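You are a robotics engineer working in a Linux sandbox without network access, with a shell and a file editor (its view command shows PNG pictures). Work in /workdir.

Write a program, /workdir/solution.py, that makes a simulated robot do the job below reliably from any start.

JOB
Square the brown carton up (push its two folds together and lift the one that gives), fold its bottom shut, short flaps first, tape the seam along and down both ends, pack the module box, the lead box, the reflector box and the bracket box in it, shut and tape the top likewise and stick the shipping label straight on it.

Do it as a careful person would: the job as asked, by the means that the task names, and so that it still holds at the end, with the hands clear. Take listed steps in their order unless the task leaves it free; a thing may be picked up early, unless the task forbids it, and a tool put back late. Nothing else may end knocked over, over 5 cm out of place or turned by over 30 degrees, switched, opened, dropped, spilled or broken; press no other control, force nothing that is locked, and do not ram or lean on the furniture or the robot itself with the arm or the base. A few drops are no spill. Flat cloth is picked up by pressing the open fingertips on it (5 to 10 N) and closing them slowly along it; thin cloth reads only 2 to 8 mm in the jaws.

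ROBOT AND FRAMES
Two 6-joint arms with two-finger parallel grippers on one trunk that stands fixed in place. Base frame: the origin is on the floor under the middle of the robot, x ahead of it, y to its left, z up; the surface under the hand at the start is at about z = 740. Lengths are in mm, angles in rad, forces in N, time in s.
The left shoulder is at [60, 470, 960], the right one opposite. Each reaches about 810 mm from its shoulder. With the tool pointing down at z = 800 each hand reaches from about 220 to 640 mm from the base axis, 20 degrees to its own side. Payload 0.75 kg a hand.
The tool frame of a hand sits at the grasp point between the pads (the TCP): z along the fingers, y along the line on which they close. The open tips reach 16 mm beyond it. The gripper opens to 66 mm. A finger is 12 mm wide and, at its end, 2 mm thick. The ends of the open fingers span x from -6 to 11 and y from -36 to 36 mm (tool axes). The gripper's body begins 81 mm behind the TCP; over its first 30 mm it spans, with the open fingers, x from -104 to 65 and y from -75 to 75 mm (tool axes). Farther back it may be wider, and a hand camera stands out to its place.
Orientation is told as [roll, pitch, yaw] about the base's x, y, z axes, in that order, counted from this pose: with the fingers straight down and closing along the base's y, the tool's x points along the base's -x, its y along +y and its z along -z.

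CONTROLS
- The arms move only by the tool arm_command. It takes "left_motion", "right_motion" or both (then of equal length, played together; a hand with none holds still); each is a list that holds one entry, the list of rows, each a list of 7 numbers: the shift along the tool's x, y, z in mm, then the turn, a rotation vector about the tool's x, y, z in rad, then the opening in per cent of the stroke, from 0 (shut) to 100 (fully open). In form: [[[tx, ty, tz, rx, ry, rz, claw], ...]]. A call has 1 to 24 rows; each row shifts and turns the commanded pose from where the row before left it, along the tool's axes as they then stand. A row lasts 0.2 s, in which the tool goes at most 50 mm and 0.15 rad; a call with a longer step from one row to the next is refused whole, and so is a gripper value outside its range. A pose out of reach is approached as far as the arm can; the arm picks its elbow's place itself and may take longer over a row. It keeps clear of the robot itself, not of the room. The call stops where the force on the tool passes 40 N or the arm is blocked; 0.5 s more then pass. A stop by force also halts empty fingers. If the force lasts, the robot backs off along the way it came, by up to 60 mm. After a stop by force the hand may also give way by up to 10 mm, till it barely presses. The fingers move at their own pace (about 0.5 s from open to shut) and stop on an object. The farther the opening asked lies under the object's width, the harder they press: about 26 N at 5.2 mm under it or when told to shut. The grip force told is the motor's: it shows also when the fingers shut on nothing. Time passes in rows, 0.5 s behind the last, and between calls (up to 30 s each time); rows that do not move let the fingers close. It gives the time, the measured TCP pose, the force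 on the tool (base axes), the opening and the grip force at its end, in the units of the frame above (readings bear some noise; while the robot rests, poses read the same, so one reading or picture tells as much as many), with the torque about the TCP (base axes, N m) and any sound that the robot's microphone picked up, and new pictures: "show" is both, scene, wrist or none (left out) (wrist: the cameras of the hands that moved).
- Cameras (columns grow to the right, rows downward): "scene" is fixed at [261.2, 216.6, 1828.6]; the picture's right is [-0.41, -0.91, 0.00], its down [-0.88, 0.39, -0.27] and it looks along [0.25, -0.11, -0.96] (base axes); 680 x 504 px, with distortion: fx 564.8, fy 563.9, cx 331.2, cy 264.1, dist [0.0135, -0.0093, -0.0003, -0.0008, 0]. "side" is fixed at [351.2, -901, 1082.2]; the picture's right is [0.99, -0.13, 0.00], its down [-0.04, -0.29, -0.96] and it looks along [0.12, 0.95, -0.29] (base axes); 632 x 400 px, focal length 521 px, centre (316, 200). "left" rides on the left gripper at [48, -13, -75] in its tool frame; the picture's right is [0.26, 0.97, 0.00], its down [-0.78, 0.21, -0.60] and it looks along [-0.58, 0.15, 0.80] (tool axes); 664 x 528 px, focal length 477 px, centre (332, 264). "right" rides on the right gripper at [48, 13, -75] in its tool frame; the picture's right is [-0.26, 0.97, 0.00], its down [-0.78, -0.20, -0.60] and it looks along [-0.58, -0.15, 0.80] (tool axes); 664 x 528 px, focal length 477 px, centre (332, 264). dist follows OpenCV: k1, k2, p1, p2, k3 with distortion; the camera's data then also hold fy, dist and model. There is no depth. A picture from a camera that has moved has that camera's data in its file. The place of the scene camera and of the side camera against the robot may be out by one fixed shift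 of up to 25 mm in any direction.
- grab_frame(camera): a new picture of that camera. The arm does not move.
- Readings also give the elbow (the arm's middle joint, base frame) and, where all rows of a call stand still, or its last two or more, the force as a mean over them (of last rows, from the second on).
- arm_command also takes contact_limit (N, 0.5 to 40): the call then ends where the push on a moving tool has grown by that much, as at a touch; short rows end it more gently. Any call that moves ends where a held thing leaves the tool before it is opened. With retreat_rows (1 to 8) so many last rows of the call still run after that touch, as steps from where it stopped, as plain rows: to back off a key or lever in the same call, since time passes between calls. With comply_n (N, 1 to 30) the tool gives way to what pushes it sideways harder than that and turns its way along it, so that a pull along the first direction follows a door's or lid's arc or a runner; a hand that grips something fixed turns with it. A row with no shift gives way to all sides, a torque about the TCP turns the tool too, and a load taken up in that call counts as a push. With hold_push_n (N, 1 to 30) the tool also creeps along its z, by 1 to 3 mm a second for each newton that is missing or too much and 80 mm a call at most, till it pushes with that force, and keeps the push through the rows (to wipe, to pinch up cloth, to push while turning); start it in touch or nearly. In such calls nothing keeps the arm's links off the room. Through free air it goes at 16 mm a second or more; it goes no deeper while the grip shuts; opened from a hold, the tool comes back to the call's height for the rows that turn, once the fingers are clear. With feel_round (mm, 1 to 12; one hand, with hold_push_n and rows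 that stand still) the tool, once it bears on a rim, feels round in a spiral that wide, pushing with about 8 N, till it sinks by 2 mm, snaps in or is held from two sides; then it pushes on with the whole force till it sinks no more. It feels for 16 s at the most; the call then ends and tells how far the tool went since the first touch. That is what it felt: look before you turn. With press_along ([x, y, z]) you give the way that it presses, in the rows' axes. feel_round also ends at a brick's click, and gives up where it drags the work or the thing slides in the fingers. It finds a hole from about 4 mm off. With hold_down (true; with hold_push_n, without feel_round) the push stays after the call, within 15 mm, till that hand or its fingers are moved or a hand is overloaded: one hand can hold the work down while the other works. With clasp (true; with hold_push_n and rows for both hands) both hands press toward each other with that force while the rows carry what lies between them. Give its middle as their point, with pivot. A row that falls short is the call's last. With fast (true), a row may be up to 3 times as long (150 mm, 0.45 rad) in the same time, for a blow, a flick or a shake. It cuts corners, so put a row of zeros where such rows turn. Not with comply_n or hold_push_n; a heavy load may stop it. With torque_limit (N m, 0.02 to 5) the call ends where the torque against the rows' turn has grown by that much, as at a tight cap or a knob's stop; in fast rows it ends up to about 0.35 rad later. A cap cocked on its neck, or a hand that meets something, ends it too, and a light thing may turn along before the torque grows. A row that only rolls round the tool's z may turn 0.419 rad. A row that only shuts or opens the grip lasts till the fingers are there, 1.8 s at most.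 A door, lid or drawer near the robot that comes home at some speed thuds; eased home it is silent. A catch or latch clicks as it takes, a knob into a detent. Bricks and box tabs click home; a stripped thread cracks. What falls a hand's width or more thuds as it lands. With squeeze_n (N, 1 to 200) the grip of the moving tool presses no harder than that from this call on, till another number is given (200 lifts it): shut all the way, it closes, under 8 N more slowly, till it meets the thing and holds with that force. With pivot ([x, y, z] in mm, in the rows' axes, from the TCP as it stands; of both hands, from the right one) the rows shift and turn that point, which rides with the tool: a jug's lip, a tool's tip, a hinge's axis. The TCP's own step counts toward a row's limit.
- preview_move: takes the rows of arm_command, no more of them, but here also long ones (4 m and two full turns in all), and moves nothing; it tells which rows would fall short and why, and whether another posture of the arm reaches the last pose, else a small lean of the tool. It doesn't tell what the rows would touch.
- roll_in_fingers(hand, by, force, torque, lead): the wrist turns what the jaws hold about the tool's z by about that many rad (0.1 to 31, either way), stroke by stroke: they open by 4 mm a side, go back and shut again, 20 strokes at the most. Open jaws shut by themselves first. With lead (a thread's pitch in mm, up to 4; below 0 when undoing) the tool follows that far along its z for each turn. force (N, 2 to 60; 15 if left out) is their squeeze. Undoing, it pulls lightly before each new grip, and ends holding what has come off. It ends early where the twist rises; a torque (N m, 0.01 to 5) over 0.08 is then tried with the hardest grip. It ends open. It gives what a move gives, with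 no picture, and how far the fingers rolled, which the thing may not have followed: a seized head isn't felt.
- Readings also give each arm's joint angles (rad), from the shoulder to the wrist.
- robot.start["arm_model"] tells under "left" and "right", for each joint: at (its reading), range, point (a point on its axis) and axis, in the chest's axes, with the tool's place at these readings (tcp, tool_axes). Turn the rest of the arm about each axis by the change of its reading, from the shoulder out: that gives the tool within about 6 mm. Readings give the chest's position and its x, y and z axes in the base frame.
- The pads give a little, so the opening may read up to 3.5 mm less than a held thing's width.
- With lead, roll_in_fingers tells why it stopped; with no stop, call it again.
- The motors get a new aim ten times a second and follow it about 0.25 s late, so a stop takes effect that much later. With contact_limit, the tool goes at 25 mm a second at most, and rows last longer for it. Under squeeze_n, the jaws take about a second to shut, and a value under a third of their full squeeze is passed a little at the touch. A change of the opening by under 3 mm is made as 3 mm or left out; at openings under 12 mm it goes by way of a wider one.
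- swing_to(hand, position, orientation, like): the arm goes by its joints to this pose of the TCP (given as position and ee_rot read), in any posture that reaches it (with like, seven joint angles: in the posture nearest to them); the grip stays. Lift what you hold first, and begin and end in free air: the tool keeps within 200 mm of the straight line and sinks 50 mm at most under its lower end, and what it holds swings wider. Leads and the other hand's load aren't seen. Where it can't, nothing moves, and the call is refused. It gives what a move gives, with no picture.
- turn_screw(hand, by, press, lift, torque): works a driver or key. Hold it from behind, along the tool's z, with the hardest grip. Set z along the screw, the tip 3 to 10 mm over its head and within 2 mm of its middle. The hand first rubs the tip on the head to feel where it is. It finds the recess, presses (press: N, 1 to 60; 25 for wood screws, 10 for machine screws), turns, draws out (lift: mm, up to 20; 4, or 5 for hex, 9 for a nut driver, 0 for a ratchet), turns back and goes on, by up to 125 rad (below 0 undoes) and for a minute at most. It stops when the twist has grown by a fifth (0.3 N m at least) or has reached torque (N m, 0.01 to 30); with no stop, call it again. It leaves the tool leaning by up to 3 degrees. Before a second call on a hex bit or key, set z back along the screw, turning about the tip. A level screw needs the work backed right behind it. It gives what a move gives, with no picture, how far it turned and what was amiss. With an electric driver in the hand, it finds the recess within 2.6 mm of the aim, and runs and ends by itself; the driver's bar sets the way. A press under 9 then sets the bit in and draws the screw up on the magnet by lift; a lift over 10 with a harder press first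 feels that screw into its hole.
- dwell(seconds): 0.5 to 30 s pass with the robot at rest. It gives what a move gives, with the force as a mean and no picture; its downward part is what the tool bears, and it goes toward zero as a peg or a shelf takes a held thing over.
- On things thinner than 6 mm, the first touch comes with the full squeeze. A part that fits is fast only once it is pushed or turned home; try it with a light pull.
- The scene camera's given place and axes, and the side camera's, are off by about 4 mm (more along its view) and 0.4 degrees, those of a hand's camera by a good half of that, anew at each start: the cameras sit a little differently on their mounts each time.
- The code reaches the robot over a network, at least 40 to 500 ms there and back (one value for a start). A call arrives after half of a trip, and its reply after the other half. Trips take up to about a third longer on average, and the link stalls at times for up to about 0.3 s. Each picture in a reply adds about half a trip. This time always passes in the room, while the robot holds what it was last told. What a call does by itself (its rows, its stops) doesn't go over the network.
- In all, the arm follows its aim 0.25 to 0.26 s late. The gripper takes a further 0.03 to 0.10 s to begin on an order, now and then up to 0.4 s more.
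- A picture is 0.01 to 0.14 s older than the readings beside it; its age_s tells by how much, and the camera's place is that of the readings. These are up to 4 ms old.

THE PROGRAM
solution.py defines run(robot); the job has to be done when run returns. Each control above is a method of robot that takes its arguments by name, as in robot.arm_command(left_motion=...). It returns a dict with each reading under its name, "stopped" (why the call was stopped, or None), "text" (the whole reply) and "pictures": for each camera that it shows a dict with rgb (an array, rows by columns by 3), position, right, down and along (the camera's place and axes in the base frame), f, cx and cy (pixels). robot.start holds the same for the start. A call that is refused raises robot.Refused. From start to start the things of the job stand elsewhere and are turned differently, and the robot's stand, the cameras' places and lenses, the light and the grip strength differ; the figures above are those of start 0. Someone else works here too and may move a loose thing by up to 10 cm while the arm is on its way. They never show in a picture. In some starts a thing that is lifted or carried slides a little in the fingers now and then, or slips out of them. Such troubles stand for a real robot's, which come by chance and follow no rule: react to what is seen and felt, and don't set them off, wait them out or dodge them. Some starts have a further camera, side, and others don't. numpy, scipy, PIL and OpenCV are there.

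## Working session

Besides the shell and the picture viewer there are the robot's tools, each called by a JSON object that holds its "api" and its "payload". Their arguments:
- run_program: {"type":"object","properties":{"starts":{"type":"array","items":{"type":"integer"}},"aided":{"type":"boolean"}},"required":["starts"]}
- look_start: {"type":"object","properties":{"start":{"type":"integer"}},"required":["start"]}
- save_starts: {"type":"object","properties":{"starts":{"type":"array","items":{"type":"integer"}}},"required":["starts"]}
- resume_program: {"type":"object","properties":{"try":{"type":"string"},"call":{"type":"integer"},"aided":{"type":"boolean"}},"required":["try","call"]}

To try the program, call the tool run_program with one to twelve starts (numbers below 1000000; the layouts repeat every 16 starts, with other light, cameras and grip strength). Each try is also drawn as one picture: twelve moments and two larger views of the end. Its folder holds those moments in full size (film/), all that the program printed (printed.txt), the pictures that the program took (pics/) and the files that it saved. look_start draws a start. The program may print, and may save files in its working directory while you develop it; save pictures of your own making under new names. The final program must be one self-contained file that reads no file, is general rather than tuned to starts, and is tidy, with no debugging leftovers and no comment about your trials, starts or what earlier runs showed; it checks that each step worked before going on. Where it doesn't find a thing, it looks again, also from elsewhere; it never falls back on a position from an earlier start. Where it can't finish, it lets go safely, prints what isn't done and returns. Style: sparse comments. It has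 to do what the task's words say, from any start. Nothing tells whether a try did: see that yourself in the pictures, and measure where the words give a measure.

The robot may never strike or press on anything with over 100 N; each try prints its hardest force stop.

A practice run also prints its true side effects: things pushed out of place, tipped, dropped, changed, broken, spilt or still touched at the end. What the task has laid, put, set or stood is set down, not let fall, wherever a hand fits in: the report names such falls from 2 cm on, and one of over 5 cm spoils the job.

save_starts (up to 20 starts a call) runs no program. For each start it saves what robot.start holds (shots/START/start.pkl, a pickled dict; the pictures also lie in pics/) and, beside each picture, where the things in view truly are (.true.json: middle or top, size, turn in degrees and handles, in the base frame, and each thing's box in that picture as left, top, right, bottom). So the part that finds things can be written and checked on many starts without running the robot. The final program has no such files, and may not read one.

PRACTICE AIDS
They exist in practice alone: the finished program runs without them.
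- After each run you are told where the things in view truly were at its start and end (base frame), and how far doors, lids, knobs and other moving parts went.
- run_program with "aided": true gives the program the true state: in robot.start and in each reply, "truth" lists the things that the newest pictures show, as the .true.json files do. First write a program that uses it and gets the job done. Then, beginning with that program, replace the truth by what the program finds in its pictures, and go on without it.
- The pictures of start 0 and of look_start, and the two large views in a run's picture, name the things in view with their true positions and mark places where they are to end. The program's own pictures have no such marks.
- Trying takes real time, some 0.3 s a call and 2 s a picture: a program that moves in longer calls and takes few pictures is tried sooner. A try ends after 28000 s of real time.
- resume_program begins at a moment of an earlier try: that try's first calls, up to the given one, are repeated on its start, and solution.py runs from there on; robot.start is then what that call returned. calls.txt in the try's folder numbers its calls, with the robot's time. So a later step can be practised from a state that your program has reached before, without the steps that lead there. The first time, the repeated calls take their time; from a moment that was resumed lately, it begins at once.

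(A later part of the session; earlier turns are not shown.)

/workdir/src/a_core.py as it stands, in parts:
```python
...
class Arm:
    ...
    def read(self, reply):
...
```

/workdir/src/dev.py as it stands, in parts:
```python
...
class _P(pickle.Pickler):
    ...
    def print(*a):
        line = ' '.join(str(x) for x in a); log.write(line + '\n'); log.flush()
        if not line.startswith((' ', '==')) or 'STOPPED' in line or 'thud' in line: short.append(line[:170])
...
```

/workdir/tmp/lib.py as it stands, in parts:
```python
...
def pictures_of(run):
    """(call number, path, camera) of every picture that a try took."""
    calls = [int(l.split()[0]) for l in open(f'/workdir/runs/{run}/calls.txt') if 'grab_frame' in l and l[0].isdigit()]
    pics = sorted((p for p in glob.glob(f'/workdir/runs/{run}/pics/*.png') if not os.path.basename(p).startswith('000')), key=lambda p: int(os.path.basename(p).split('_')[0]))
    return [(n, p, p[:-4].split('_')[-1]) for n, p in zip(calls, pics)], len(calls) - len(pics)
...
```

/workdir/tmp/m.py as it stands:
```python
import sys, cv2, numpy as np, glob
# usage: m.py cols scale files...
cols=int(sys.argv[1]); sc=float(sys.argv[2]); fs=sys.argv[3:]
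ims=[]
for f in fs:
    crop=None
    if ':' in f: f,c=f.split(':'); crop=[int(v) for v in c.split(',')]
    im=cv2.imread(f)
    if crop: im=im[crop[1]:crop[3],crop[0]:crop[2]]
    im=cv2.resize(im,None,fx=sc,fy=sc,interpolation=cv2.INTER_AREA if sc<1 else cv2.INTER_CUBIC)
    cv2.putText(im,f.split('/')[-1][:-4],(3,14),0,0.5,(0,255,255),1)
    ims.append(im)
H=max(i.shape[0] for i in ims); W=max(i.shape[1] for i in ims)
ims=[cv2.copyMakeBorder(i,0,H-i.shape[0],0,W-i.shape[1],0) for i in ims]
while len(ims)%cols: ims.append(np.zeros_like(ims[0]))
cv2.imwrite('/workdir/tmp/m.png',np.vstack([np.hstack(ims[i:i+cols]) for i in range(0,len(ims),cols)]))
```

```bash
cd /workdir && cat src/h_tape.py
```

```text
# ---------------------------------------------------------------- taping

END = LENGTH / 2 + CARD_THICK
TAPING_AZIMUTHS = (-28, -36, -20, -44)


def stretch(*keys):
    """Rows from key to key; each key ends with the number of rows that lead to it."""
    return [keys[0][:-1]] + [row for a, b in zip(keys, keys[1:]) for row in np.linspace(a[:-1], b[:-1], b[-1] + 1)[1:]]


# The roller's track: along the seam, over the carton's top, the gun's pitch, the shares of the hand's lead and of its push
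# on an end wall, and the push down.
TO_FAR_END = stretch((END + 36, 30, 100, 0, 0, 0, 0), (END + 30, -48, 128, 0, 0, 0, 7), (END + 14, -48, 130, 0, 0, 0, 3))
UP_THE_END = stretch((END + 12, -48, 130, 1, 1, 0, 0), (END + 12, -9, 130, 1, 1, 0, 7))
OFF_THE_END = stretch((END + 12, -9, 130, 1, 1, 0, 0), (END + 12, -9, 130, 0.2, 0.55, 0, 5), (END + 15, -2, 128, 0, 0, 0, 3),
                      (END + 14, 42, 103, 0, 0, 0, 7))
ONTO_THE_TOP = stretch((END + 8, 42, 100, 0, 0, 0, 0), (END - 16, 38, 84, 0, 0, 0, 6), (END - 16, 18, 81, 0, 0, 0, 5),
                       (END - 16, 13, 81, 0, 0, 9, 4))
FIRST_HALF = stretch((END - 22, 11, 83, 0, 0, 10, 0), (END - 40, 11, 88, 0, 0, 10, 3), (0, 11, 88, 0, 0, 10, 12))
SECOND_HALF = stretch((-5, 11, 88, 0, 0, 10, 0), (-END + 20, 11, 86, 0, 0, 10, 14), (-END + 3, 11, 86, 0, 0, 9, 6),
                      (-END + 3, 20, 86, 0, 0, 0, 3), (-END - 12, 24, 60, 0, 0, 0, 6), (-END - 24, 12, 30, 0, 0, 0, 7),
                      (-END - 22, -13, 20, 0, 0, 0, 4), (-END - 14, -13, 20, 0, 0, 0, 2))
DOWN_THE_END = stretch((-END - 12, -13, 20, -1, -1, 0, 0), (-END - 12, -46, 32, -1, -1, 0, 6))
CUT = stretch((-END - 12, -46, 32, -1, -1, 0, 0), (-END - 12, -46, 32, -0.2, -0.55, 0, 5), (-END - 20, -42, 37, 0, 0, 0, 3),
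              (-END - 26, -5, 55, 0, 0, 0, 6), (-END - 45, 30, 76, 0, 0, 0, 6), (-END - 85, 50, 85, 0, 0, 0, 5))
# How far the fingers stand open when the handle is levered round in them by so many degrees.
PRY_ANGLES = np.arange(0.0, 40)
PRY_WIDTHS = 21.8 / np.cos(rad(PRY_ANGLES)) + 12 * np.tan(rad(PRY_ANGLES))


def gun_axes(azimuth, pitch):
    return rot_z(rad(azimuth)) @ rot_x(np.pi / 2) @ rot_z(-rad(pitch))


def gun_at(carton, s, z, pitch, lead=0.0):
    """The gun's pose with its roller at s along the seam and z over the shut flaps, turned on about the grip by the lead."""
    grip = GUN_HOLD[:3, 3]
    return carton.top() @ pose((s, 0, z), gun_axes(0, pitch)) @ pose(grip - ROLLER, rot_z(-rad(lead))) @ pose(-grip)


def track_of(carton, hold):
    steps = (TO_FAR_END + UP_THE_END + OFF_THE_END + FIRST_HALF + SECOND_HALF + DOWN_THE_END + CUT)[::4] + CUT[-1:]
    return [gun_at(carton, *step[:3], 22 * step[3]) @ hold for step in steps]


def outreach(arm, poses):
    """How far out from the shoulder the wrist gets; far out, the shoulder cannot lift the gun."""
    return max(np.linalg.norm((apply(T, (0, 0, -HAND)) - arm.shoulder)[:2]) for T in poses)


def plan_track(job, carton, hold, spare=0.0):
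    arm, poses = job.rig.right, track_of(carton, hold)
    points = np.vstack([BODY, apply(inv(hold), GUN_POINTS)])
    cost, _, posture = rate(arm, [(0, poses, None)], points, job.solids("tape gun") + [PLATE], 25, bend=-1)
    reach = outreach(arm, poses)
    check(reach < 535 - spare, "the seam is too far for the tape gun")
    return cost + max(0.0, reach - 490) / 20, posture


def raising(lying, azimuth, slide):
    """The gun's way from lying to hanging nose down. While it is flat, the table bears its nose, which slides back."""
    nose = ROLLER - GUN_LEVEL * EZ
    first = lying @ pose(nose)
    last, way = pose(first[:3, 3] - slide * lying[:3, 0], gun_axes(azimuth, 70)), []
    for t in np.linspace(0, 1, 33):
        T = blend(first, last, t) @ pose(-nose)
        lift = TABLE - apply(T, GUN_POINTS)[:, 2].min() - 2 + 500 * max(0, t - 0.8)
        way.append(shifted(T, lift * EZ))
    return way


def plan_gun(job, carton, spare=0.0):
    """The right hand's way with the gun. It takes the handle aslant, so that the wrist need not flip afterwards."""
    options, lying, grip = [], job.places["tape gun"], GUN_HOLD[:3, 3]
    for slant, turn, slide in product((11, 15), (-20, 0, -40, 20), (70, 130, 190)):
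        first = lying @ pose(grip + EZ, rot_x(rad(slant))) @ pose(-grip)
        way = [T @ GUN_HOLD for T in [first] + raising(first, np.degrees(heading(lying)) + turn, slide)]
        cost = (slant - 11) / 8 + abs(turn + 20) / 60 + slide / 400 + max(0.0, outreach(job.rig.right, way[8:]) - 440) / 40
        options.append((cost, reaching(way[0])[:2] + way[1::4], way))
    points = np.vstack([BODY, finger_points(GUN_OPENING), apply(inv(GUN_HOLD), GUN_POINTS)])
    return rate(job.rig.right, options, points, job.solids("tape gun") + [carton.bulk(spare)], 20, bend=-1)


def straddle(carton, R, fold, out=0.0):
    """Open fingertips on both long flaps, one on each side of the seam, and their opening."""
    _, y, z = apply(inv(carton.place) @ carton.flap(0, fold), (-CARD_THICK / 2, 0, 56))
    return carton.place @ tip_at((-75, 0, z + out + 6 * abs(R[2, 0])), R), 2 * y


def plan_straddle(job, carton):
    axes = [(abs(tilt - 35) / 20 + roll / 900, stance(0, tilt, roll)) for tilt in (35, 25, 45) for roll in (0, 180)]
    options = [(cost, [straddle(carton, R, *key)[0] for key in ((50, 45), (90, 0))], R) for cost, R in axes]
    return rate(job.rig.left, options, OPEN_HAND, job.solids())


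def plan_steady(job, carton):
    """The left fingertips on the flap beside the seam, out of the gun's way."""
    options = []
    for azimuth in (-90, -75, -60):
        for s in (0, -30):
            poses = [carton.place @ touch(vec(s, 58, carton.level + CARD_THICK / 2), EZ, stance(azimuth, 40, 180), out)
                     for out in (50, 0)]
            options.append(((90 + azimuth) / 60 - s / 100, poses, poses[1]))
    return rate(job.rig.left, options, SHUT_HAND, job.solids())


def taping_cost(job, carton, spare=1.0):
    """How hard it is to tape the carton at this place; with spare, it may also end up a little off it."""
    shut = carton.facing_away().but(short=90.0, long=50.0)
    check(abs(azimuth_of(shut.place[:3, 0]) + 32) < 23 - 5 * spare, "the seam lies askew for the tape gun")
    cost = plan_track(job, shut, GUN_HOLD, 8 * spare)[0] + plan_straddle(job, shut)[0] + plan_steady(job, shut)[0]
    plan_gun(job, shut, 9 * spare)
    return cost


def take_gun(job):
    arm, lying = job.rig.right, job.places["tape gun"]
    _, way, posture = plan_gun(job, job.carton)
    pinch_gun(job, way[0], posture)
    hold = inv(pose((4.5, -2, 1.5), rot_y(rad(1.5)))) @ GUN_HOLD
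    job.take_up(arm, "tape gun", hold)
    job.way_back[arm] = [lying] + [T @ inv(hold) for T in way[1:]], GUN_OPENING
    job.rig.play({arm: way[1:]})
    job.check_grip(arm)


def sight_roller(job, loose_end=True):
    """Sees with the left camera where the roller hangs, and corrects the hold for the gun's twist."""
    rig, arm = job.rig, job.rig.right
    rig.settle(arm, within=3)
    job.check_grip(arm)
    hold, view = job.held[arm][1], rig.look(rig.left)
    gun = arm.place() @ inv(hold)
    facing = pose(apply(gun, ROLLER), np.column_stack([EZ, gun[:3, 2], np.cross(EZ, gun[:3, 2])]))
    leeway = 40.0 * loose_end
    tape = view.flatten(facing, np.arange(-22 - leeway, 11 + leeway), np.arange(-106.0, 107), np.float32(view.tinted(12, 48, 0.5)))
    shape = np.full((33, 73), -0.4, np.float32)
    shape[:10], shape[10:, 12:-12] = -1.2 * loose_end, 1
    score = cv2.matchTemplate(tape, shape, cv2.TM_CCORR) / (shape > 0).sum()
    up, aside = np.unravel_index(score.argmax(), score.shape) - vec(leeway, 70)
    twist = pose(GUN_HOLD[:3, 3], rot_y(-aside / (ROLLER - GUN_HOLD[:3, 3])[0])) @ pose(-GUN_HOLD[:3, 3])
    if score.max() > 0.55:
        job.take_up(arm, "tape gun", inv(twist) @ hold)
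    check(score.max() > 0.55 and abs(up) < 18 and apart(job.held[arm][1], GUN_HOLD)[1] < rad(12), "the gun has slid in the fingers")


def roll_along(job, steps, lead=0.0, push=0.0, rise=0.0, shift=0.0):
    arm, carton = job.rig.right, job.carton
    hold = job.held[arm][1]
    job.rig.play({arm: [gun_at(carton, s + shift, z + rise * abs(share), pitch, lead * share) @ hold for s, z, pitch, share, *_ in steps]},
                 loads={arm: [[(carton.place[:3, :3] @ (push * share, 0, down), apply(inv(hold), ROLLER))]
                              for *_, share, down in steps]})


def pry_of(arm):
    return np.interp(arm.width, PRY_WIDTHS, PRY_ANGLES)


def roller_at(job, way=0):
    """Where the roller is over the carton's top; way tells which way round the handle may be levered."""
    arm, grip = job.rig.right, GUN_HOLD[:3, 3]
    gun = arm.place() @ inv(job.held[arm][1]) @ pose(grip, rot_z(rad(way * pry_of(arm))))
    return apply(inv(job.carton.top()) @ gun, ROLLER - grip)


def press_wall(job, step, within, harder=0, lead=0.0, push=0.0, rise=0.0):
    """Presses the roller on an end wall at the step's height. That levers the fingers open, which gauges the push;
    the hand turns on by the same angle, its lead. Gives the lead, the push and the rise that it takes."""
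    arm, last, firm = job.rig.right, -np.inf, False
    enough = np.interp(arm.squeeze, (21, 33), (13, 5)) + harder
    for _ in range(14):
        pried, (s, _, z) = pry_of(arm), roller_at(job, step[3])
        check(abs(s) > END - 4, "the roller has not met the end of the carton")
        firm, low = firm or pried > enough or push > 13 + harder / 2, step[1] - z
        if firm and abs(low) < within:
            break
        if not firm:
            if pried < last + 2.5 and (push or abs(low) < 6):
                push += 1.5 + 1.5 * (not push)
            rise, lead, last = rise - 1.6 * (pried + 1 - lead), pried + 1, pried
        rise = np.clip(rise + 0.6 * low, -30, 30)
        roll_along(job, [step], lead, push, rise)
    return lead, push, rise


def lift_off(rig, arm):
    arm.load = []
    rig.move(arm, arm.goal() @ pose((0, 0, -15)), step=5)
    rig.move(arm, arm.goal() @ pose((0, 0, -40)))


def press_flaps(job):
    """Holds both long flaps down with the left fingertips."""
    rig, arm, carton = job.rig, job.rig.left, job.carton
    _, R, posture = plan_straddle(job, carton)
    job.go(arm, posture, STROKE)
    job.glance()
    steps = [(50, out) for out in (32, 20, 10, 0)] + [(fold, 0) for fold in (*range(53, 91, 3), 90, 90)]
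    poses, openings = zip(*(straddle(carton, R, *step) for step in steps))
    rig.play({arm: poses}, {arm: openings}, {arm: [[(np.interp(fold, [53, 90], [0, 14]) * EZ, TIP)] for fold, _ in steps]})
    arm.load = [(14 * EZ, TIP)]
    check(abs(arm.miss()[2]) < 7, "the long flaps do not lie down")
    job.carton = carton.but(long=90.0)


def start_strip(job):
    """Rolls the tape up the far end, where it is heard to come off the roll. Tells how far out that end was felt."""
    rig, arm = job.rig, job.rig.right
    job.go(arm, plan_track(job, job.carton, job.held[arm][1])[1])
    for harder in (0, 4, 8):
        sight_roller(job)
        rig.heard = ""
        roll_along(job, TO_FAR_END)
        pressing = press_wall(job, UP_THE_END[0], 12, harder)
        roll_along(job, UP_THE_END, *pressing)
        pressing = press_wall(job, UP_THE_END[-1], 4, harder, *pressing)
        stuck, out = "rip" in rig.heard, roller_at(job, 1)[0] - UP_THE_END[-1][0]
        rig.heard = ""
        roll_along(job, OFF_THE_END[:None if stuck else 8], *pressing)
        if stuck:
            return out
        rig.move(arm, *(gun_at(job.carton, *step[:3]) @ job.held[arm][1] for step in TO_FAR_END[7::-7]), step=15)
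    raise Failed("the tape does not take on the carton")


def land_roller(job, out):
    """Sets the roller on the top just behind the edge, and corrects the hold for the gun's creep along its handle."""
    arm = job.rig.right
    sight_roller(job, loose_end=False)
    for farther in (0, 8):
        roll_along(job, ONTO_THE_TOP, shift=min(out, 0) - farther)
        z = roller_at(job)[2]
        if z > -2 and pry_of(arm) < 8:
            return job.take_up(arm, "tape gun", pose((11 - z, 0, 0)) @ job.held[arm][1])
        roll_along(job, OFF_THE_END[8:])
    raise Failed("the roller has not got on to the carton")


def finish_strip(job):
    """Rolls the tape down the near end, again and harder if it is not heard to take, and cuts it.
    Tells whether it has stayed in one piece."""
    rig, whole = job.rig, True
    for harder in (0, 4, 8):
        whole, rig.heard = whole and "snap" not in rig.heard, ""
        pressing = press_wall(job, DOWN_THE_END[0], 7, harder)
        whole = whole and "snap" not in rig.heard
        roll_along(job, DOWN_THE_END, *pressing)
        pressing = press_wall(job, DOWN_THE_END[-1], 8, harder, *pressing)
        if "rip" in rig.heard or harder == 8:
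            break
        roll_along(job, CUT[:8] + stretch((*CUT[8], 0), (*SECOND_HALF[-3], 5), (*SECOND_HALF[-1], 2)), *pressing)
    roll_along(job, CUT, *pressing)
    return whole


def steady_carton(job):
    """Shifts the left hand from the seam to the flap beside it."""
    rig, arm = job.rig, job.rig.left
    lift_off(rig, arm)
    _, steady, posture = plan_steady(job, job.carton)
    job.go(arm, posture, 0)
    rig.move(arm, shifted(steady, 8 * EZ), step=12)
    rig.move(arm, steady, step=3)
    arm.load = [(14 * EZ, TIP)]
    rig.play({arm: [steady] * 2})


def withdraw_gun(job):
    """Takes the gun back over the carton, leaning it so that the wrist keeps off its dead point."""
    arm, (s, _, z) = job.rig.right, roller_at(job)
    out = np.copysign(max(abs(s), (END + 50) * (z < 0)), s)
    job.rig.move(arm, *(job.carton.top() @ pose((s, 0, z), rot_x(rad(tilt)) @ gun_axes(0, 85)) @ pose(-ROLLER) @ job.held[arm][1]
                        for s, z, tilt in ((out, z + 5, 0), (out, 75, 12), (END, 75, 12))), step=18)


def lay_tape(job):
    """One strip up the far end, along the seam and down the near end. Tells whether it has stayed in one piece."""
    rig = job.rig
    left, right = rig.arms
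    press_flaps(job)
    try:
        land_roller(job, start_strip(job))
        roll_along(job, FIRST_HALF)
        steady_carton(job)
        roll_along(job, SECOND_HALF)
        return finish_strip(job)
    finally:
        if right in job.held:
            withdraw_gun(job)
        lift_off(rig, left)
        job.carton.long = 50.0


def tape_on(view, frame, lengths):
    """For each length along the frame's x, whether the tape's colour shows there, and the brightness against the card's.
    Tape is more saturated than card or, in glare, redder."""
    def against_card(image):
        strip, *sides = (np.median(view.flatten(frame, lengths, np.arange(y - 8.0, y + 9, 2), image), axis=1) for y in (0, -51, 51))
        return strip / np.maximum(np.median(sides), 1e-3)

    red, green, blue = view.rgb.transpose(2, 0, 1)
    tinted = (against_card((red - blue) / (red + 1)) > 1.16) | (against_card((red - green) / np.maximum(red - blue, 1)) > 1.08)
    return tinted, against_card(red)


def seam_taped(job):
    """Whether tape shows on the upper seam, and the share of the seam that has its colour or its glare."""
    tinted, bright = tape_on(job.rig.look(), job.carton.top(), np.arange(-102.0, 103, 3))
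    tinted &= bright > 0.92
    return tinted.mean() > 0.25, (tinted | (bright > 1.035)).mean()


def tape_holds(job):
    """Looks at the seam and at both ends."""
    rig, top = job.rig, job.carton.facing_away().top()
    shows, share = seam_taped(job)
    if not shows or share < 0.9:
        return False
    for arm, end in ((rig.left, top @ pose(R=rot_z(np.pi))), (rig.right, top)):
        down = end @ pose((END, 0, 0), rot_y(np.pi / 2))
        inward = azimuth_of(-end[:3, 0])
        directions = [(inward - turn, tilt) for turn in (40, 20, 55, 0, -25) for tilt in (55, 42, 68)]
        if tape_on(job.peek(arm, apply(down, (30, 0, 0)), directions, 230), down, np.arange(8.0, 33, 2))[0].mean() < 0.9:
            return False
    return True


def apply_tape(job):
    recover_gun(job)
    if job.carton.long < 41:
        fold_long_flaps(job)
        job.survey(free=("long",))
    try:
        taping_cost(job, job.carton, 0)
    except Failed:
        arrange(job, lambda carton: taping_cost(job, carton), TAPING_AZIMUTHS)
    job.carton = job.carton.facing_away()
    take_gun(job)
    job.strip_laid = lay_tape(job)
    job.put_back(job.rig.right)


def tape_seam(job):
    if not job.strip_laid:
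        apply_tape(job)
    elif job.gun_dropped:
        with suppress(Failed):
            recover_gun(job)
    survey_seam(job)
    holds, job.strip_laid = job.strip_laid and tape_holds(job), False
    check(holds, "the tape does not run along the seam and down both ends")
    job.carton.long = 90.0
```

```bash
cd /workdir && cat > tmp/pp.py <<'EOF'
import sys
exec(open('tmp/lib.py').read())
ps,_ = pictures_of('runs/'+sys.argv[1]) if not sys.argv[1].startswith('runs') else pictures_of(sys.argv[1])
a,b = int(sys.argv[2]), int(sys.argv[3])
for c,p,cam in ps:
    if a<=c<=b: print(c,p)
EOF
sed -n 1,80p tmp/lib.py | grep -n "def " ; python3 tmp/pp.py 128_start152 320 620
```

```text
3:def bgr(a): return np.clip(a, 0, 255).astype(np.uint8)[..., ::-1].copy()
4:def show(ims, cols, sc=1):
10:def load_view(job, path, opening=None):
21:def overlay(view, solids, mask=None, hidden=None, colour=(0, 255, 0)):
27:def pictures_of(run):
32:def ck_call(path):
34:        def persistent_load(self, k): return None if k == 'robot' else globals()[k[4:]]Traceback (most recent call last):
  File "/workdir/tmp/pp.py", line 3, in <module>
    ps,_ = pictures_of('runs/'+sys.argv[1]) if not sys.argv[1].startswith('runs') else pictures_of(sys.argv[1])
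           ~~~~~~~~~~~^^^^^^^^^^^^^^^^^^^^^
  File "<string>", line 29, in pictures_of
FileNotFoundError: [Errno 2] No such file or directory: '/workdir/runs/runs/128_start152/calls.txt'
```

```bash
cd /workdir && cat tmp/lib.py; cat > tmp/pp.py <<'EOF'
import sys
exec(open('tmp/lib.py').read())
ps,_ = pictures_of(sys.argv[1])
a,b = int(sys.argv[2]), int(sys.argv[3])
print(' '.join(f"{c}:{p.split('/')[-1]}" for c,p,cam in ps if a<=c<=b))
EOF
python3 tmp/pp.py 128_start152 320 620; ls runs/128_start152/film;  python3 tmp/pp.py 128_start158 300 350; python3 tmp/pp.py 128_start158 740 880
```

```text
import glob
for _f in sorted(glob.glob('/workdir/src/[a-z]_*.py')) + ['/workdir/src/dev.py']: exec(compile(open(_f).read(), _f, 'exec'))
def bgr(a): return np.clip(a, 0, 255).astype(np.uint8)[..., ::-1].copy()
def show(ims, cols, sc=1):
    ims=[cv2.resize(i,None,fx=sc,fy=sc,interpolation=cv2.INTER_AREA) for i in ims]
    H=max(i.shape[0] for i in ims); W=max(i.shape[1] for i in ims)
    ims=[cv2.copyMakeBorder(i,0,H-i.shape[0],0,W-i.shape[1],0) for i in ims]
    while len(ims)%cols: ims.append(np.zeros_like(ims[0]))
    cv2.imwrite('/workdir/tmp/m.png',np.vstack([np.hstack(ims[i:i+cols]) for i in range(0,len(ims),cols)]))
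def load_view(job, path, opening=None):
    """A stored picture as Rig.look would give it."""
    from PIL import Image
    path = path if path.startswith('/') else '/workdir/runs/' + path
    pic = json.load(open(path[:-4] + '.json')); pic['rgb'] = np.asarray(Image.open(path).convert('RGB'))
    name = path[:-4].split('_')[-1]; arm = dict(left=job.rig.left, right=job.rig.right).get(name)
    old = Rig.call; Rig.call = lambda *a, **k: dict(pictures={name: pic})
    try: v = job.rig.look(arm)
    finally: Rig.call = old
    if opening is not None: v.opening = opening
    return v
def overlay(view, solids, mask=None, hidden=None, colour=(0, 255, 0)):
    im = bgr(view.rgb)
    if hidden is not None: im[hidden] = im[hidden] // 2 + (60, 0, 0)
    if mask is not None: cv2.drawContours(im, cv2.findContours(np.uint8(mask), cv2.RETR_LIST, cv2.CHAIN_APPROX_NONE)[0], -1, (0, 0, 255), 1)
    cv2.drawContours(im, cv2.findContours(np.uint8(view.shade(solids)), cv2.RETR_LIST, cv2.CHAIN_APPROX_NONE)[0], -1, colour, 1)
    return im
def pictures_of(run):
    """(call number, path, camera) of every picture that a try took."""
    calls = [int(l.split()[0]) for l in open(f'/workdir/runs/{run}/calls.txt') if 'grab_frame' in l and l[0].isdigit()]
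    pics = sorted((p for p in glob.glob(f'/workdir/runs/{run}/pics/*.png') if not os.path.basename(p).startswith('000')), key=lambda p: int(os.path.basename(p).split('_')[0]))
    return [(n, p, p[:-4].split('_')[-1]) for n, p in zip(calls, pics)], len(calls) - len(pics)
def ck_call(path):
    class U(pickle.Unpickler):
        def persistent_load(self, k): return None if k == 'robot' else globals()[k[4:]]
    return U(open('/workdir/runs/' + path, 'rb')).load()[0]
330:369_scene.png 331:370_left.png 342:381_scene.png 347:386_right.png 353:392_right.png 359:398_right.png 365:404_right.png 371:410_right.png 378:418_right.png 385:425_right.png 393:433_left.png 401:441_left.png 408:448_left.png 414:455_left.png 420:461_left.png 426:467_left.png 429:470_scene.png 430:471_scene.png 435:476_left.png 439:480_right.png 445:486_scene.png 449:490_right.png 455:496_right.png 461:502_right.png 468:509_right.png 475:516_right.png 482:524_right.png 489:531_right.png 496:538_left.png 504:546_left.png 511:553_left.png 517:559_left.png 523:565_left.png 529:572_left.png 532:575_scene.png 536:579_right.png 542:585_right.png 548:591_right.png 555:598_right.png 562:605_right.png 569:612_right.png 576:620_right.png 583:627_left.png 591:635_left.png 598:642_left.png 604:648_left.png 610:654_left.png 616:660_left.png 619:663_scene.png 620:664_side.png
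00_0s.png
01_64s.png
02_90s.png
03_172s.png
04_282s.png
05_453s.png
06_542s.png
07_715s.png
08_889s.png
09_1035s.png
10_1099s.png
11_1214s.png
313:351_scene.png 314:352_left.png 328:366_scene.png 329:367_scene.png 335:373_left.png 340:378_right.png 346:384_scene.png
742:783_scene.png 743:784_left.png 758:799_scene.png 759:800_scene.png 765:806_left.png 770:811_right.png 776:817_scene.png 782:823_scene.png 793:835_scene.png 794:836_scene.png 824:866_scene.png 830:872_left.png 834:876_scene.png 835:877_scene.png 836:878_scene.png 841:883_left.png 845:887_scene.png 850:892_left.png 854:896_scene.png 859:901_left.png 863:905_scene.png 868:910_left.png 872:914_scene.png 873:915_side.png
```

```bash
cd /workdir && P=runs/128_start152/pics; python3 tmp/m.py 3 0.8 $P/369_scene.png $P/381_scene.png $P/386_right.png $P/470_scene.png $P/476_left.png $P/480_right.png; cp tmp/m.png tmp/m1.png; P=runs/128_start158/pics; python3 tmp/m.py 3 0.8 $P/000_scene.png $P/351_scene.png $P/366_scene.png $P/783_scene.png $P/799_scene.png $P/914_scene.png; ls $P | head -8
```

```text
000_left.json
000_left.png
000_right.json
000_right.png
000_scene.json
000_scene.png
000_side.json
000_side.png
```

View /workdir/tmp/m1.png

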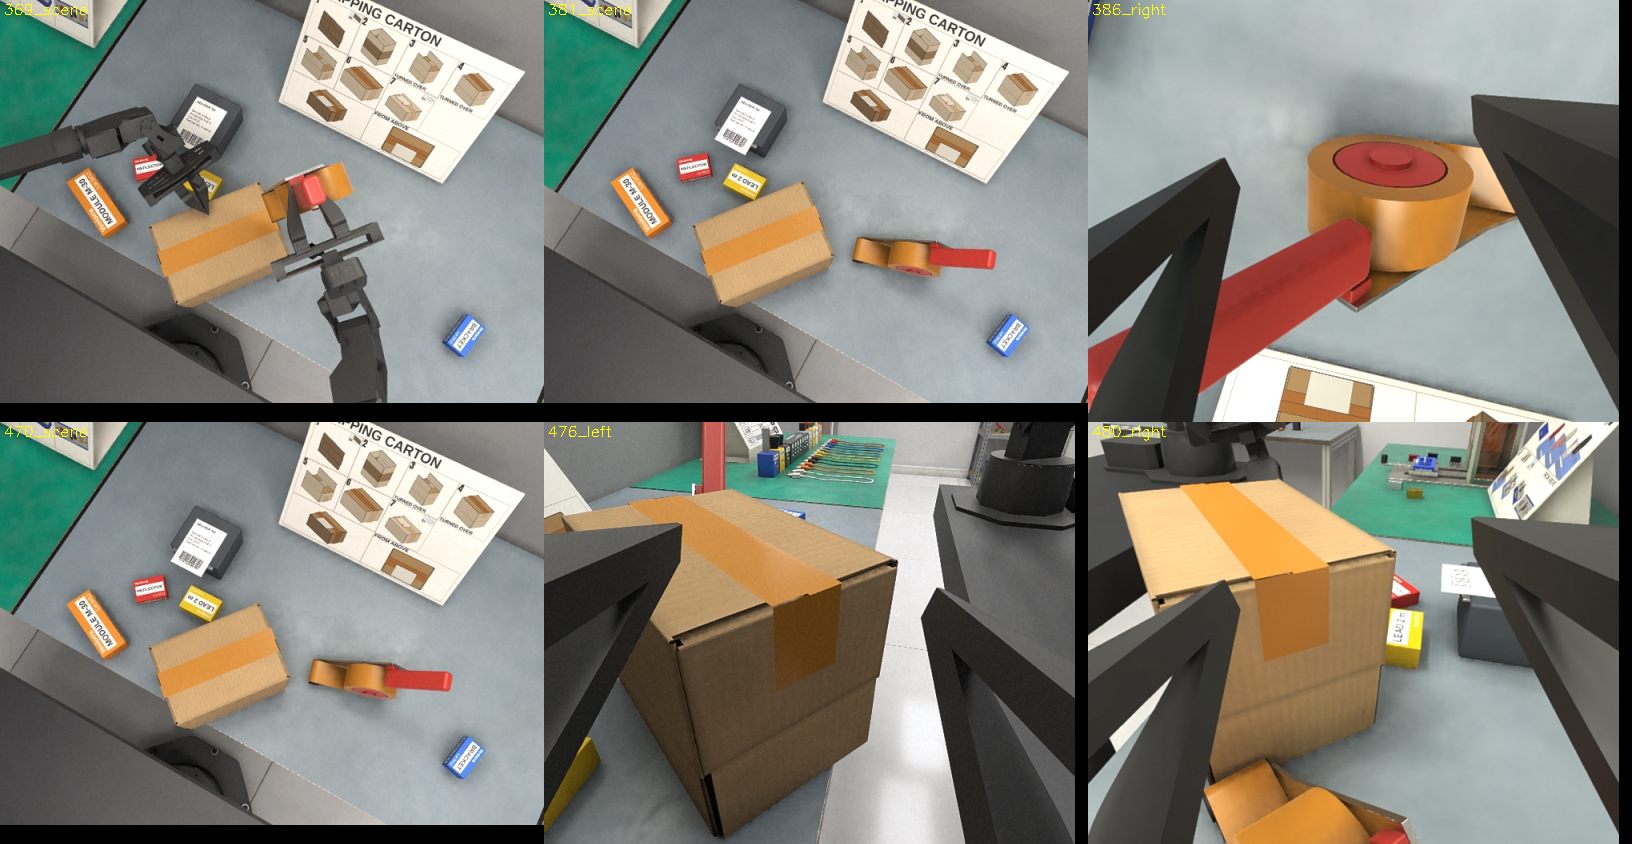

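View /workdir/tmp/m.png

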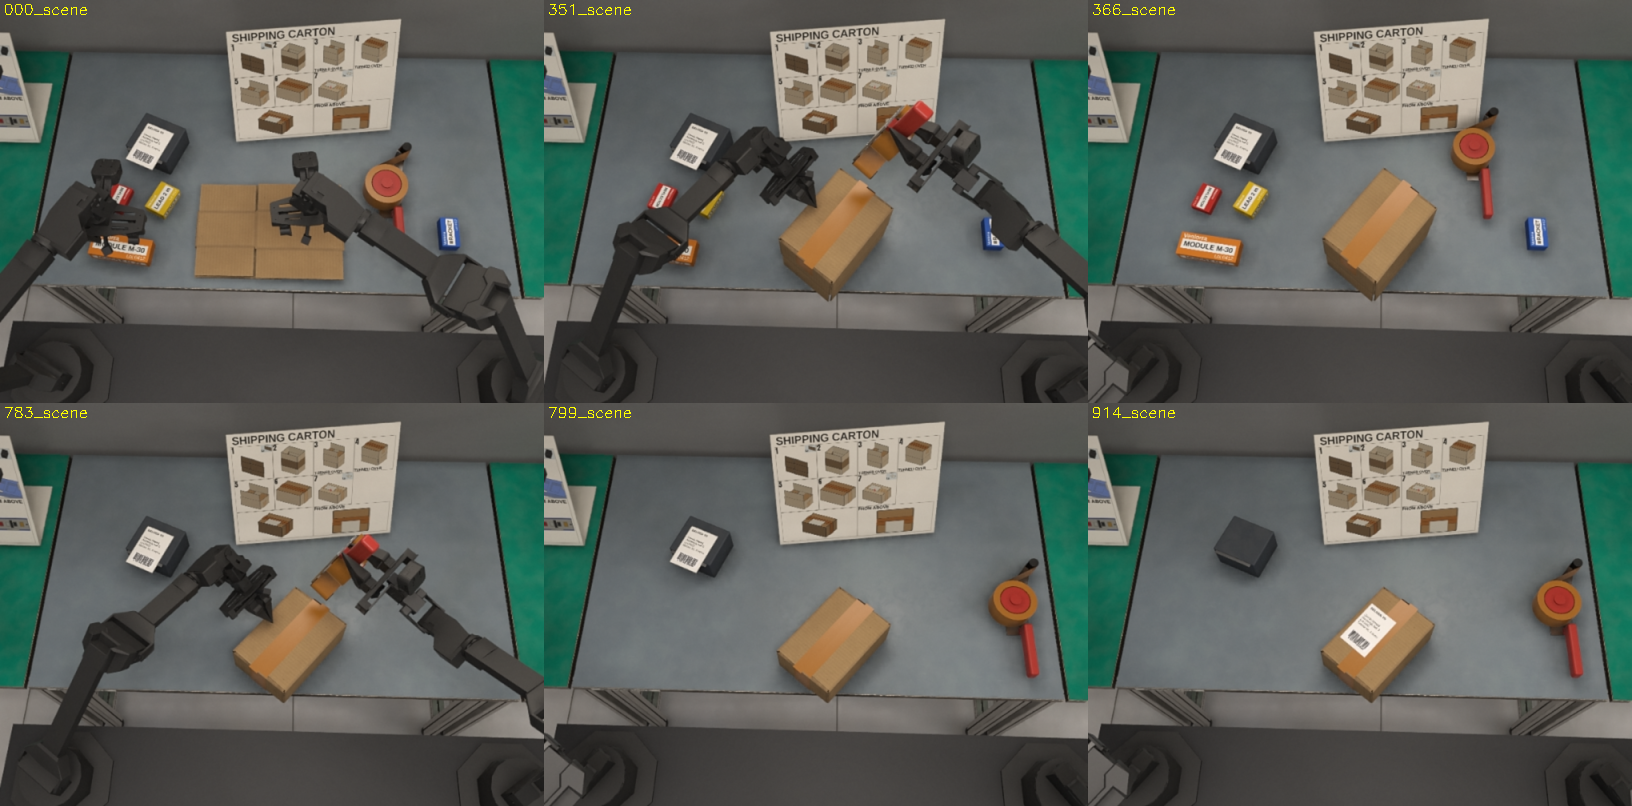

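```bash
cd /workdir && sed -n 308,330p runs/128_start158/calls.txt; grep -n "gun" runs/128_start158/printed.txt | cut -c1-300 | tail; tail -20 runs/128_start152/printed.txt | cut -c1-400; cat src/c_vision.py
```

```text
308 771.0 s arm_command
309 771.9 s arm_command
310 775.2 s arm_command
311 778.5 s arm_command
312 783.6 s arm_command
313 784.0 s grab_frame
314 784.2 s grab_frame
315 785.9 s arm_command
316 787.0 s arm_command
317 788.8 s swing_to
318 792.9 s arm_command
319 796.7 s arm_command
320 798.2 s arm_command
321 800.0 s arm_command
322 801.5 s swing_to
323 803.0 s swing_to
324 804.4 s swing_to
325 806.4 s swing_to
326 808.2 s swing_to
327 810.1 s swing_to
328 810.3 s grab_frame
329 811.1 s grab_frame
330 812.8 s arm_command
4:return gun: the gun's way is barred
5:return gun: the gun's way is barred
6:return gun: the gun's way is barred
7:return gun: the gun's way is barred
8:GAVE UP Failed("the gun's way is barred") ['return_gun:2394', 'arrange:2210', 'with_room:1632', 'cheapest:531', 'cheapest:524', 'trial:1623', 'search:2202', 'cheapest:531
   #335 swing_to: heard: thud | stopped (right hand): the held thing left the tool; the commanded pose is now the measured one | STOPPED stopped (right hand): the held th
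tape seam: stopped (right hand): the held thing left the tool; the commanded pose is now the measured one
tape seam: the tape does not run along the seam and down both ends
tape seam: the tape gun is nowhere in sight
tape seam: the tape gun is nowhere in sight
GAVE UP Failed('the tape gun is nowhere in sight') ['tape_seam:2745', 'apply_tape:2729', 'recover_gun:2376', 'survey_seam:2263', 'survey:3220', 'survey:1442', 'find:1422'
end [620] | true [([312.0, -38.0, 866.0], -48.0, 90)]


# ---------------------------------------------------------------- pictures

class View:
    """A picture with its camera."""

    def __init__(self, picture, white=None, arm=None):
        self.rgb = np.asarray(picture["rgb"], np.float32) * (np.float32(1) if white is None else np.float32(white))
        self.T = camera_pose(picture)
        self.focal = vec(picture["f"], picture.get("fy", picture["f"]))
        self.centre = vec(picture["cx"], picture["cy"])
        self.dist = picture.get("dist")
        self.arm, self.opening, self.q = arm, arm and arm.width, None

    def project(self, points, T=None):
        Q = apply(inv(self.T if T is None else T), points)
        u = Q[..., :2] / np.maximum(Q[..., 2:], 1.0)
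        if self.dist is not None:
            k1, k2, p1, p2, k3 = self.dist
            x, y = u[..., :1], u[..., 1:]
            r = np.minimum(x * x + y * y, 1.5)
            u = u * (1 + r * (k1 + r * (k2 + r * k3))) + np.concatenate(
                [2 * p1 * x * y + p2 * (r + 2 * x * x), p1 * (r + 2 * y * y) + 2 * p2 * x * y], -1)
        return u * self.focal + self.centre

    def rays(self, pixels):
        u = (np.asarray(pixels, float) - self.centre) / self.focal
        if self.dist is not None:
            u = cv2.undistortPoints(u.reshape(-1, 1, 2), np.eye(3), np.asarray(self.dist, float)).reshape(u.shape)
        return np.concatenate([u, np.ones_like(u[..., :1])], -1) @ self.T[:3, :3].T

    def on_plane(self, pixels, z):
        d = self.rays(pixels)
        return self.T[:3, 3] + d * (z - self.T[2, 3]) / d[..., 2:]

    def sample(self, image, pixels, outside=0):
        g = np.clip(pixels, -9, 9000).astype(np.float32)
        return cv2.remap(image, g[..., 0], g[..., 1], cv2.INTER_LINEAR, borderValue=outside)

    def flatten(self, frame, xs, ys, image=None):
        """The picture as it falls on the frame's xy plane; rows go with xs, columns with ys."""
        X, Y = np.meshgrid(xs, ys, indexing="ij")
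        return self.sample(self.rgb if image is None else image,
                           self.project(apply(frame, np.stack([X, Y, 0 * X], -1))))

    def warmth(self):
        return (self.rgb[..., 0] - self.rgb[..., 2]) / (self.rgb.sum(2) + 40)

    def brightness(self):
        return np.log(self.rgb.sum(2) + 30)

    def colours(self):
        """Hue (-30 to 330 degrees), saturation and value."""
        h, s, v = cv2.split(cv2.cvtColor(cv2.GaussianBlur(self.rgb, (0, 0), 0.6) / 255, cv2.COLOR_RGB2HSV))
        return (h + 30) % 360 - 30, s, v

    def tinted(self, low, high, saturation):
        h, s, v = self.colours()
        return (h > low) & (h < high) & (s > saturation) & (v > 0.12)

    def pale(self):
        _, s, v = self.colours()
        return (s < 0.16) & (v > 0.68)

    def cover(self, bodies):
        """Where convex bodies, given by their corners, lie in the picture."""
        mask = np.zeros(self.rgb.shape[:2], np.uint8)
        for corners in bodies:
            depth = apply(inv(self.T), corners)[:, 2] - 15
            i, j = np.nonzero((depth[:, None] > 0) & (depth < 0))
            cuts = corners[i] + (corners[j] - corners[i]) * (depth[i] / (depth[i] - depth[j]))[:, None]
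            if depth.max() > 0:
                pixels = self.project(np.vstack([corners[depth > 0], cuts]))
                cv2.fillConvexPoly(mask, cv2.convexHull(np.int32(np.round(pixels * 16))), 1, shift=4)
        return mask > 0

    def shade(self, solids):
        return self.cover(solid.corners() for solid in solids)

    def fingers(self):
        """Where a hand's own fingers fill its picture."""
        if not self.arm:
            return np.zeros(self.rgb.shape[:2], bool)
        points = apply(self.T @ inv(self.arm.mount), finger_points(self.opening))
        near = grown(self.cover([points[0::2], points[1::2]]), 6)
        dark = (self.rgb.sum(2) < 190) & (np.abs(self.warmth()) < 0.06) & grown(near, 70)
        return near | grown(cv2.morphologyEx(np.uint8(dark), cv2.MORPH_OPEN, np.ones((15, 15))), 4)


def grown(mask, by):
    return cv2.dilate(mask.astype(np.uint8), np.ones((2 * by + 1, 2 * by + 1))) > 0


def blobs(mask, least, gap=0):
    """The mask with its larger patches filled out to their hulls, and the patches' middles.
    Parts that lie within the gap of each other make one patch."""
    filled, middles = np.zeros(mask.shape, np.uint8), []
    closed = cv2.morphologyEx(mask.astype(np.uint8), cv2.MORPH_CLOSE, np.ones((5, 5)))
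    parts = [part for part in cv2.findContours(closed, cv2.RETR_EXTERNAL, cv2.CHAIN_APPROX_SIMPLE)[0]
             if cv2.contourArea(cv2.convexHull(part)) > least / 4]
    groups = cv2.connectedComponents(np.uint8(grown(cv2.drawContours(filled.copy(), parts, -1, 1, -1), int(gap / 2))))[1]
    labels = [groups[part[0, 0, 1], part[0, 0, 0]] for part in parts]
    for label in set(labels):
        hull = cv2.convexHull(np.vstack([part for part, its in zip(parts, labels) if its == label]))
        m = cv2.moments(hull)
        if m["m00"] > least:
            cv2.fillConvexPoly(filled, hull, 1)
            middles.append(vec(m["m10"], m["m01"]) / m["m00"])
    return filled > 0, middles


def agreement(view, solids, mask, hidden):
    """How well the solids cover the mask about them, and how much of them is in sight."""
    model = view.shade(solids)
    seen = model & ~hidden
    either = seen | (mask & ~hidden & grown(model, 4 + int(np.sqrt(model.sum()) / 8)))
    whole = np.vstack([view.project(solid.corners()) for solid in solids])
    framed = np.clip(whole, 0, mask.shape[::-1])
    inside = np.divide(*(cv2.contourArea(cv2.convexHull(np.float32(u))) + 1 for u in (framed, whole)))
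    return (seen & mask).sum() / (either.sum() + 1), inside * seen.sum() / (model.sum() + 1)


def contour_of(view, solids, hidden):
    """The solids' outer contour as weights on their corners, with its normals."""
    corners = [view.project(solid.corners()) for solid in solids]
    total, first = sum(len(u) for u in corners), 0
    weights, normals = [np.zeros((0, total))], [np.zeros((0, 2))]
    for u in corners:
        hull = cv2.convexHull(np.float32(u), returnPoints=False).ravel()
        for i, j in zip(hull, np.roll(hull, -1)):
            n = int(min(np.linalg.norm(u[j] - u[i]) / 3 + 0.6, 60))
            if n:
                w = np.zeros((n, total))
                w[:, first + j] = (np.arange(n) + 0.5) / n
                w[:, first + i] = 1 - w[:, first + j]
                weights.append(w)
                normals.append([unit((u[j] - u[i])[::-1] * (1, -1))] * n)
        first += len(u)
    weights, normals = np.vstack(weights), np.vstack(normals)
    outside = weights @ np.vstack(corners) + 2.5 * normals
    covered = map_coordinates(np.uint8(view.shade(solids) | hidden), outside.T[::-1], order=0, cval=1)
    return weights[covered == 0], normals[covered == 0]


def fit_outline(view, mask, hidden, shape, guess, spread):
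    """The values for which the solids of shape(values) have the mask's outline."""
    gap = np.subtract(*(cv2.distanceTransform(np.uint8(m), cv2.DIST_L2, 5) for m in (~mask, mask)))
    gap = np.clip(gap - 0.5 * np.sign(gap), -500, 500)
    x, spread = vec(*guess), vec(*spread)

    def pixels(values):
        return view.project(np.vstack([solid.corners() for solid in shape(values)]))

    for scale in (24, 16, 12, 8, 6, 4, 3, 2, 1.5, 1.2, 1.2):
        weights, normals = contour_of(view, shape(x), hidden)
        u = pixels(x)
        off = map_coordinates(gap, (weights @ u).T[::-1], order=1, mode="nearest")
        J = np.column_stack([(weights @ (pixels(x + 0.01 * step) - u) * normals).sum(1) * 100
                             for step in np.diag(spread)])
        w = 0.5 / (1 + (off / scale) ** 2) / max(1, scale / 3)
        x = x - spread * np.linalg.solve(J.T * w @ J + np.eye(len(x)), J.T @ (w * off) + (x - guess) / spread)
    return x


def best_fit(view, mask, hidden, shape, guesses, spread, fits=2):
    """Fits from the likeliest guesses. Gives the agreement, the share in sight and the values."""
    ranked = sorted(guesses, key=lambda x: -np.prod(agreement(view, shape(x), mask, hidden)))
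    fitted = [fit_outline(view, mask, hidden, shape, guess, spread) for guess in ranked[:fits]]
    found = [(*agreement(view, shape(x), mask, hidden), x) for x in fitted]
    return max(found, key=lambda f: f[0] * f[1] ** 0.25, default=(0.0, 0.0, None))


def outline(segments, spacing):
    """Points, directions and kinds along (from, to, kind) segments."""
    P, D, K = [], [], []
    for a, b, kind in segments:
        a, b = vec(*a), vec(*b)
        n = max(2, int(np.linalg.norm(b - a) / spacing) + 1)
        P.append(np.linspace(a, b, n))
        D += [unit(b - a)] * n
        K += [kind] * n
    return np.vstack(P), np.array(D), np.array(K)


def search(view, T, P, D, reach, score, hidden):
    """Seeks the best score across each point's line. Gives which were found, where, and the normals."""
    u = view.project(P, T)
    t = view.project(P + D, T) - u
    t /= np.linalg.norm(t, axis=1, keepdims=True) + 1e-9
    n = np.column_stack([t[:, 1], -t[:, 0]])
    s = np.arange(-reach - 8, reach + 9)
    grid = u[:, None] + n[:, None] * s[None, :, None]

    def profile(image, outside=0):
        return np.mean([view.sample(image, grid + k * t[:, None], outside) for k in (-3, -1.5, 0, 1.5, 3)], 0)

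    value = score(profile)
    value[cv2.dilate((profile(hidden, 1) > 0).astype(np.uint8), np.ones((1, 5))) > 0] = 0
    value[:, :8] = value[:, -8:] = 0
    i = value.argmax(1).clip(1, len(s) - 2)
    a, b, c = (value[np.arange(len(P)), i + k] for k in (-1, 0, 1))
    offset = s[i] + 0.5 * (a - c) / (a - 2 * b + c - 1e-9)
    return (b > 1) & (a > 0) & (c > 0), u + n * offset[:, None], n
```

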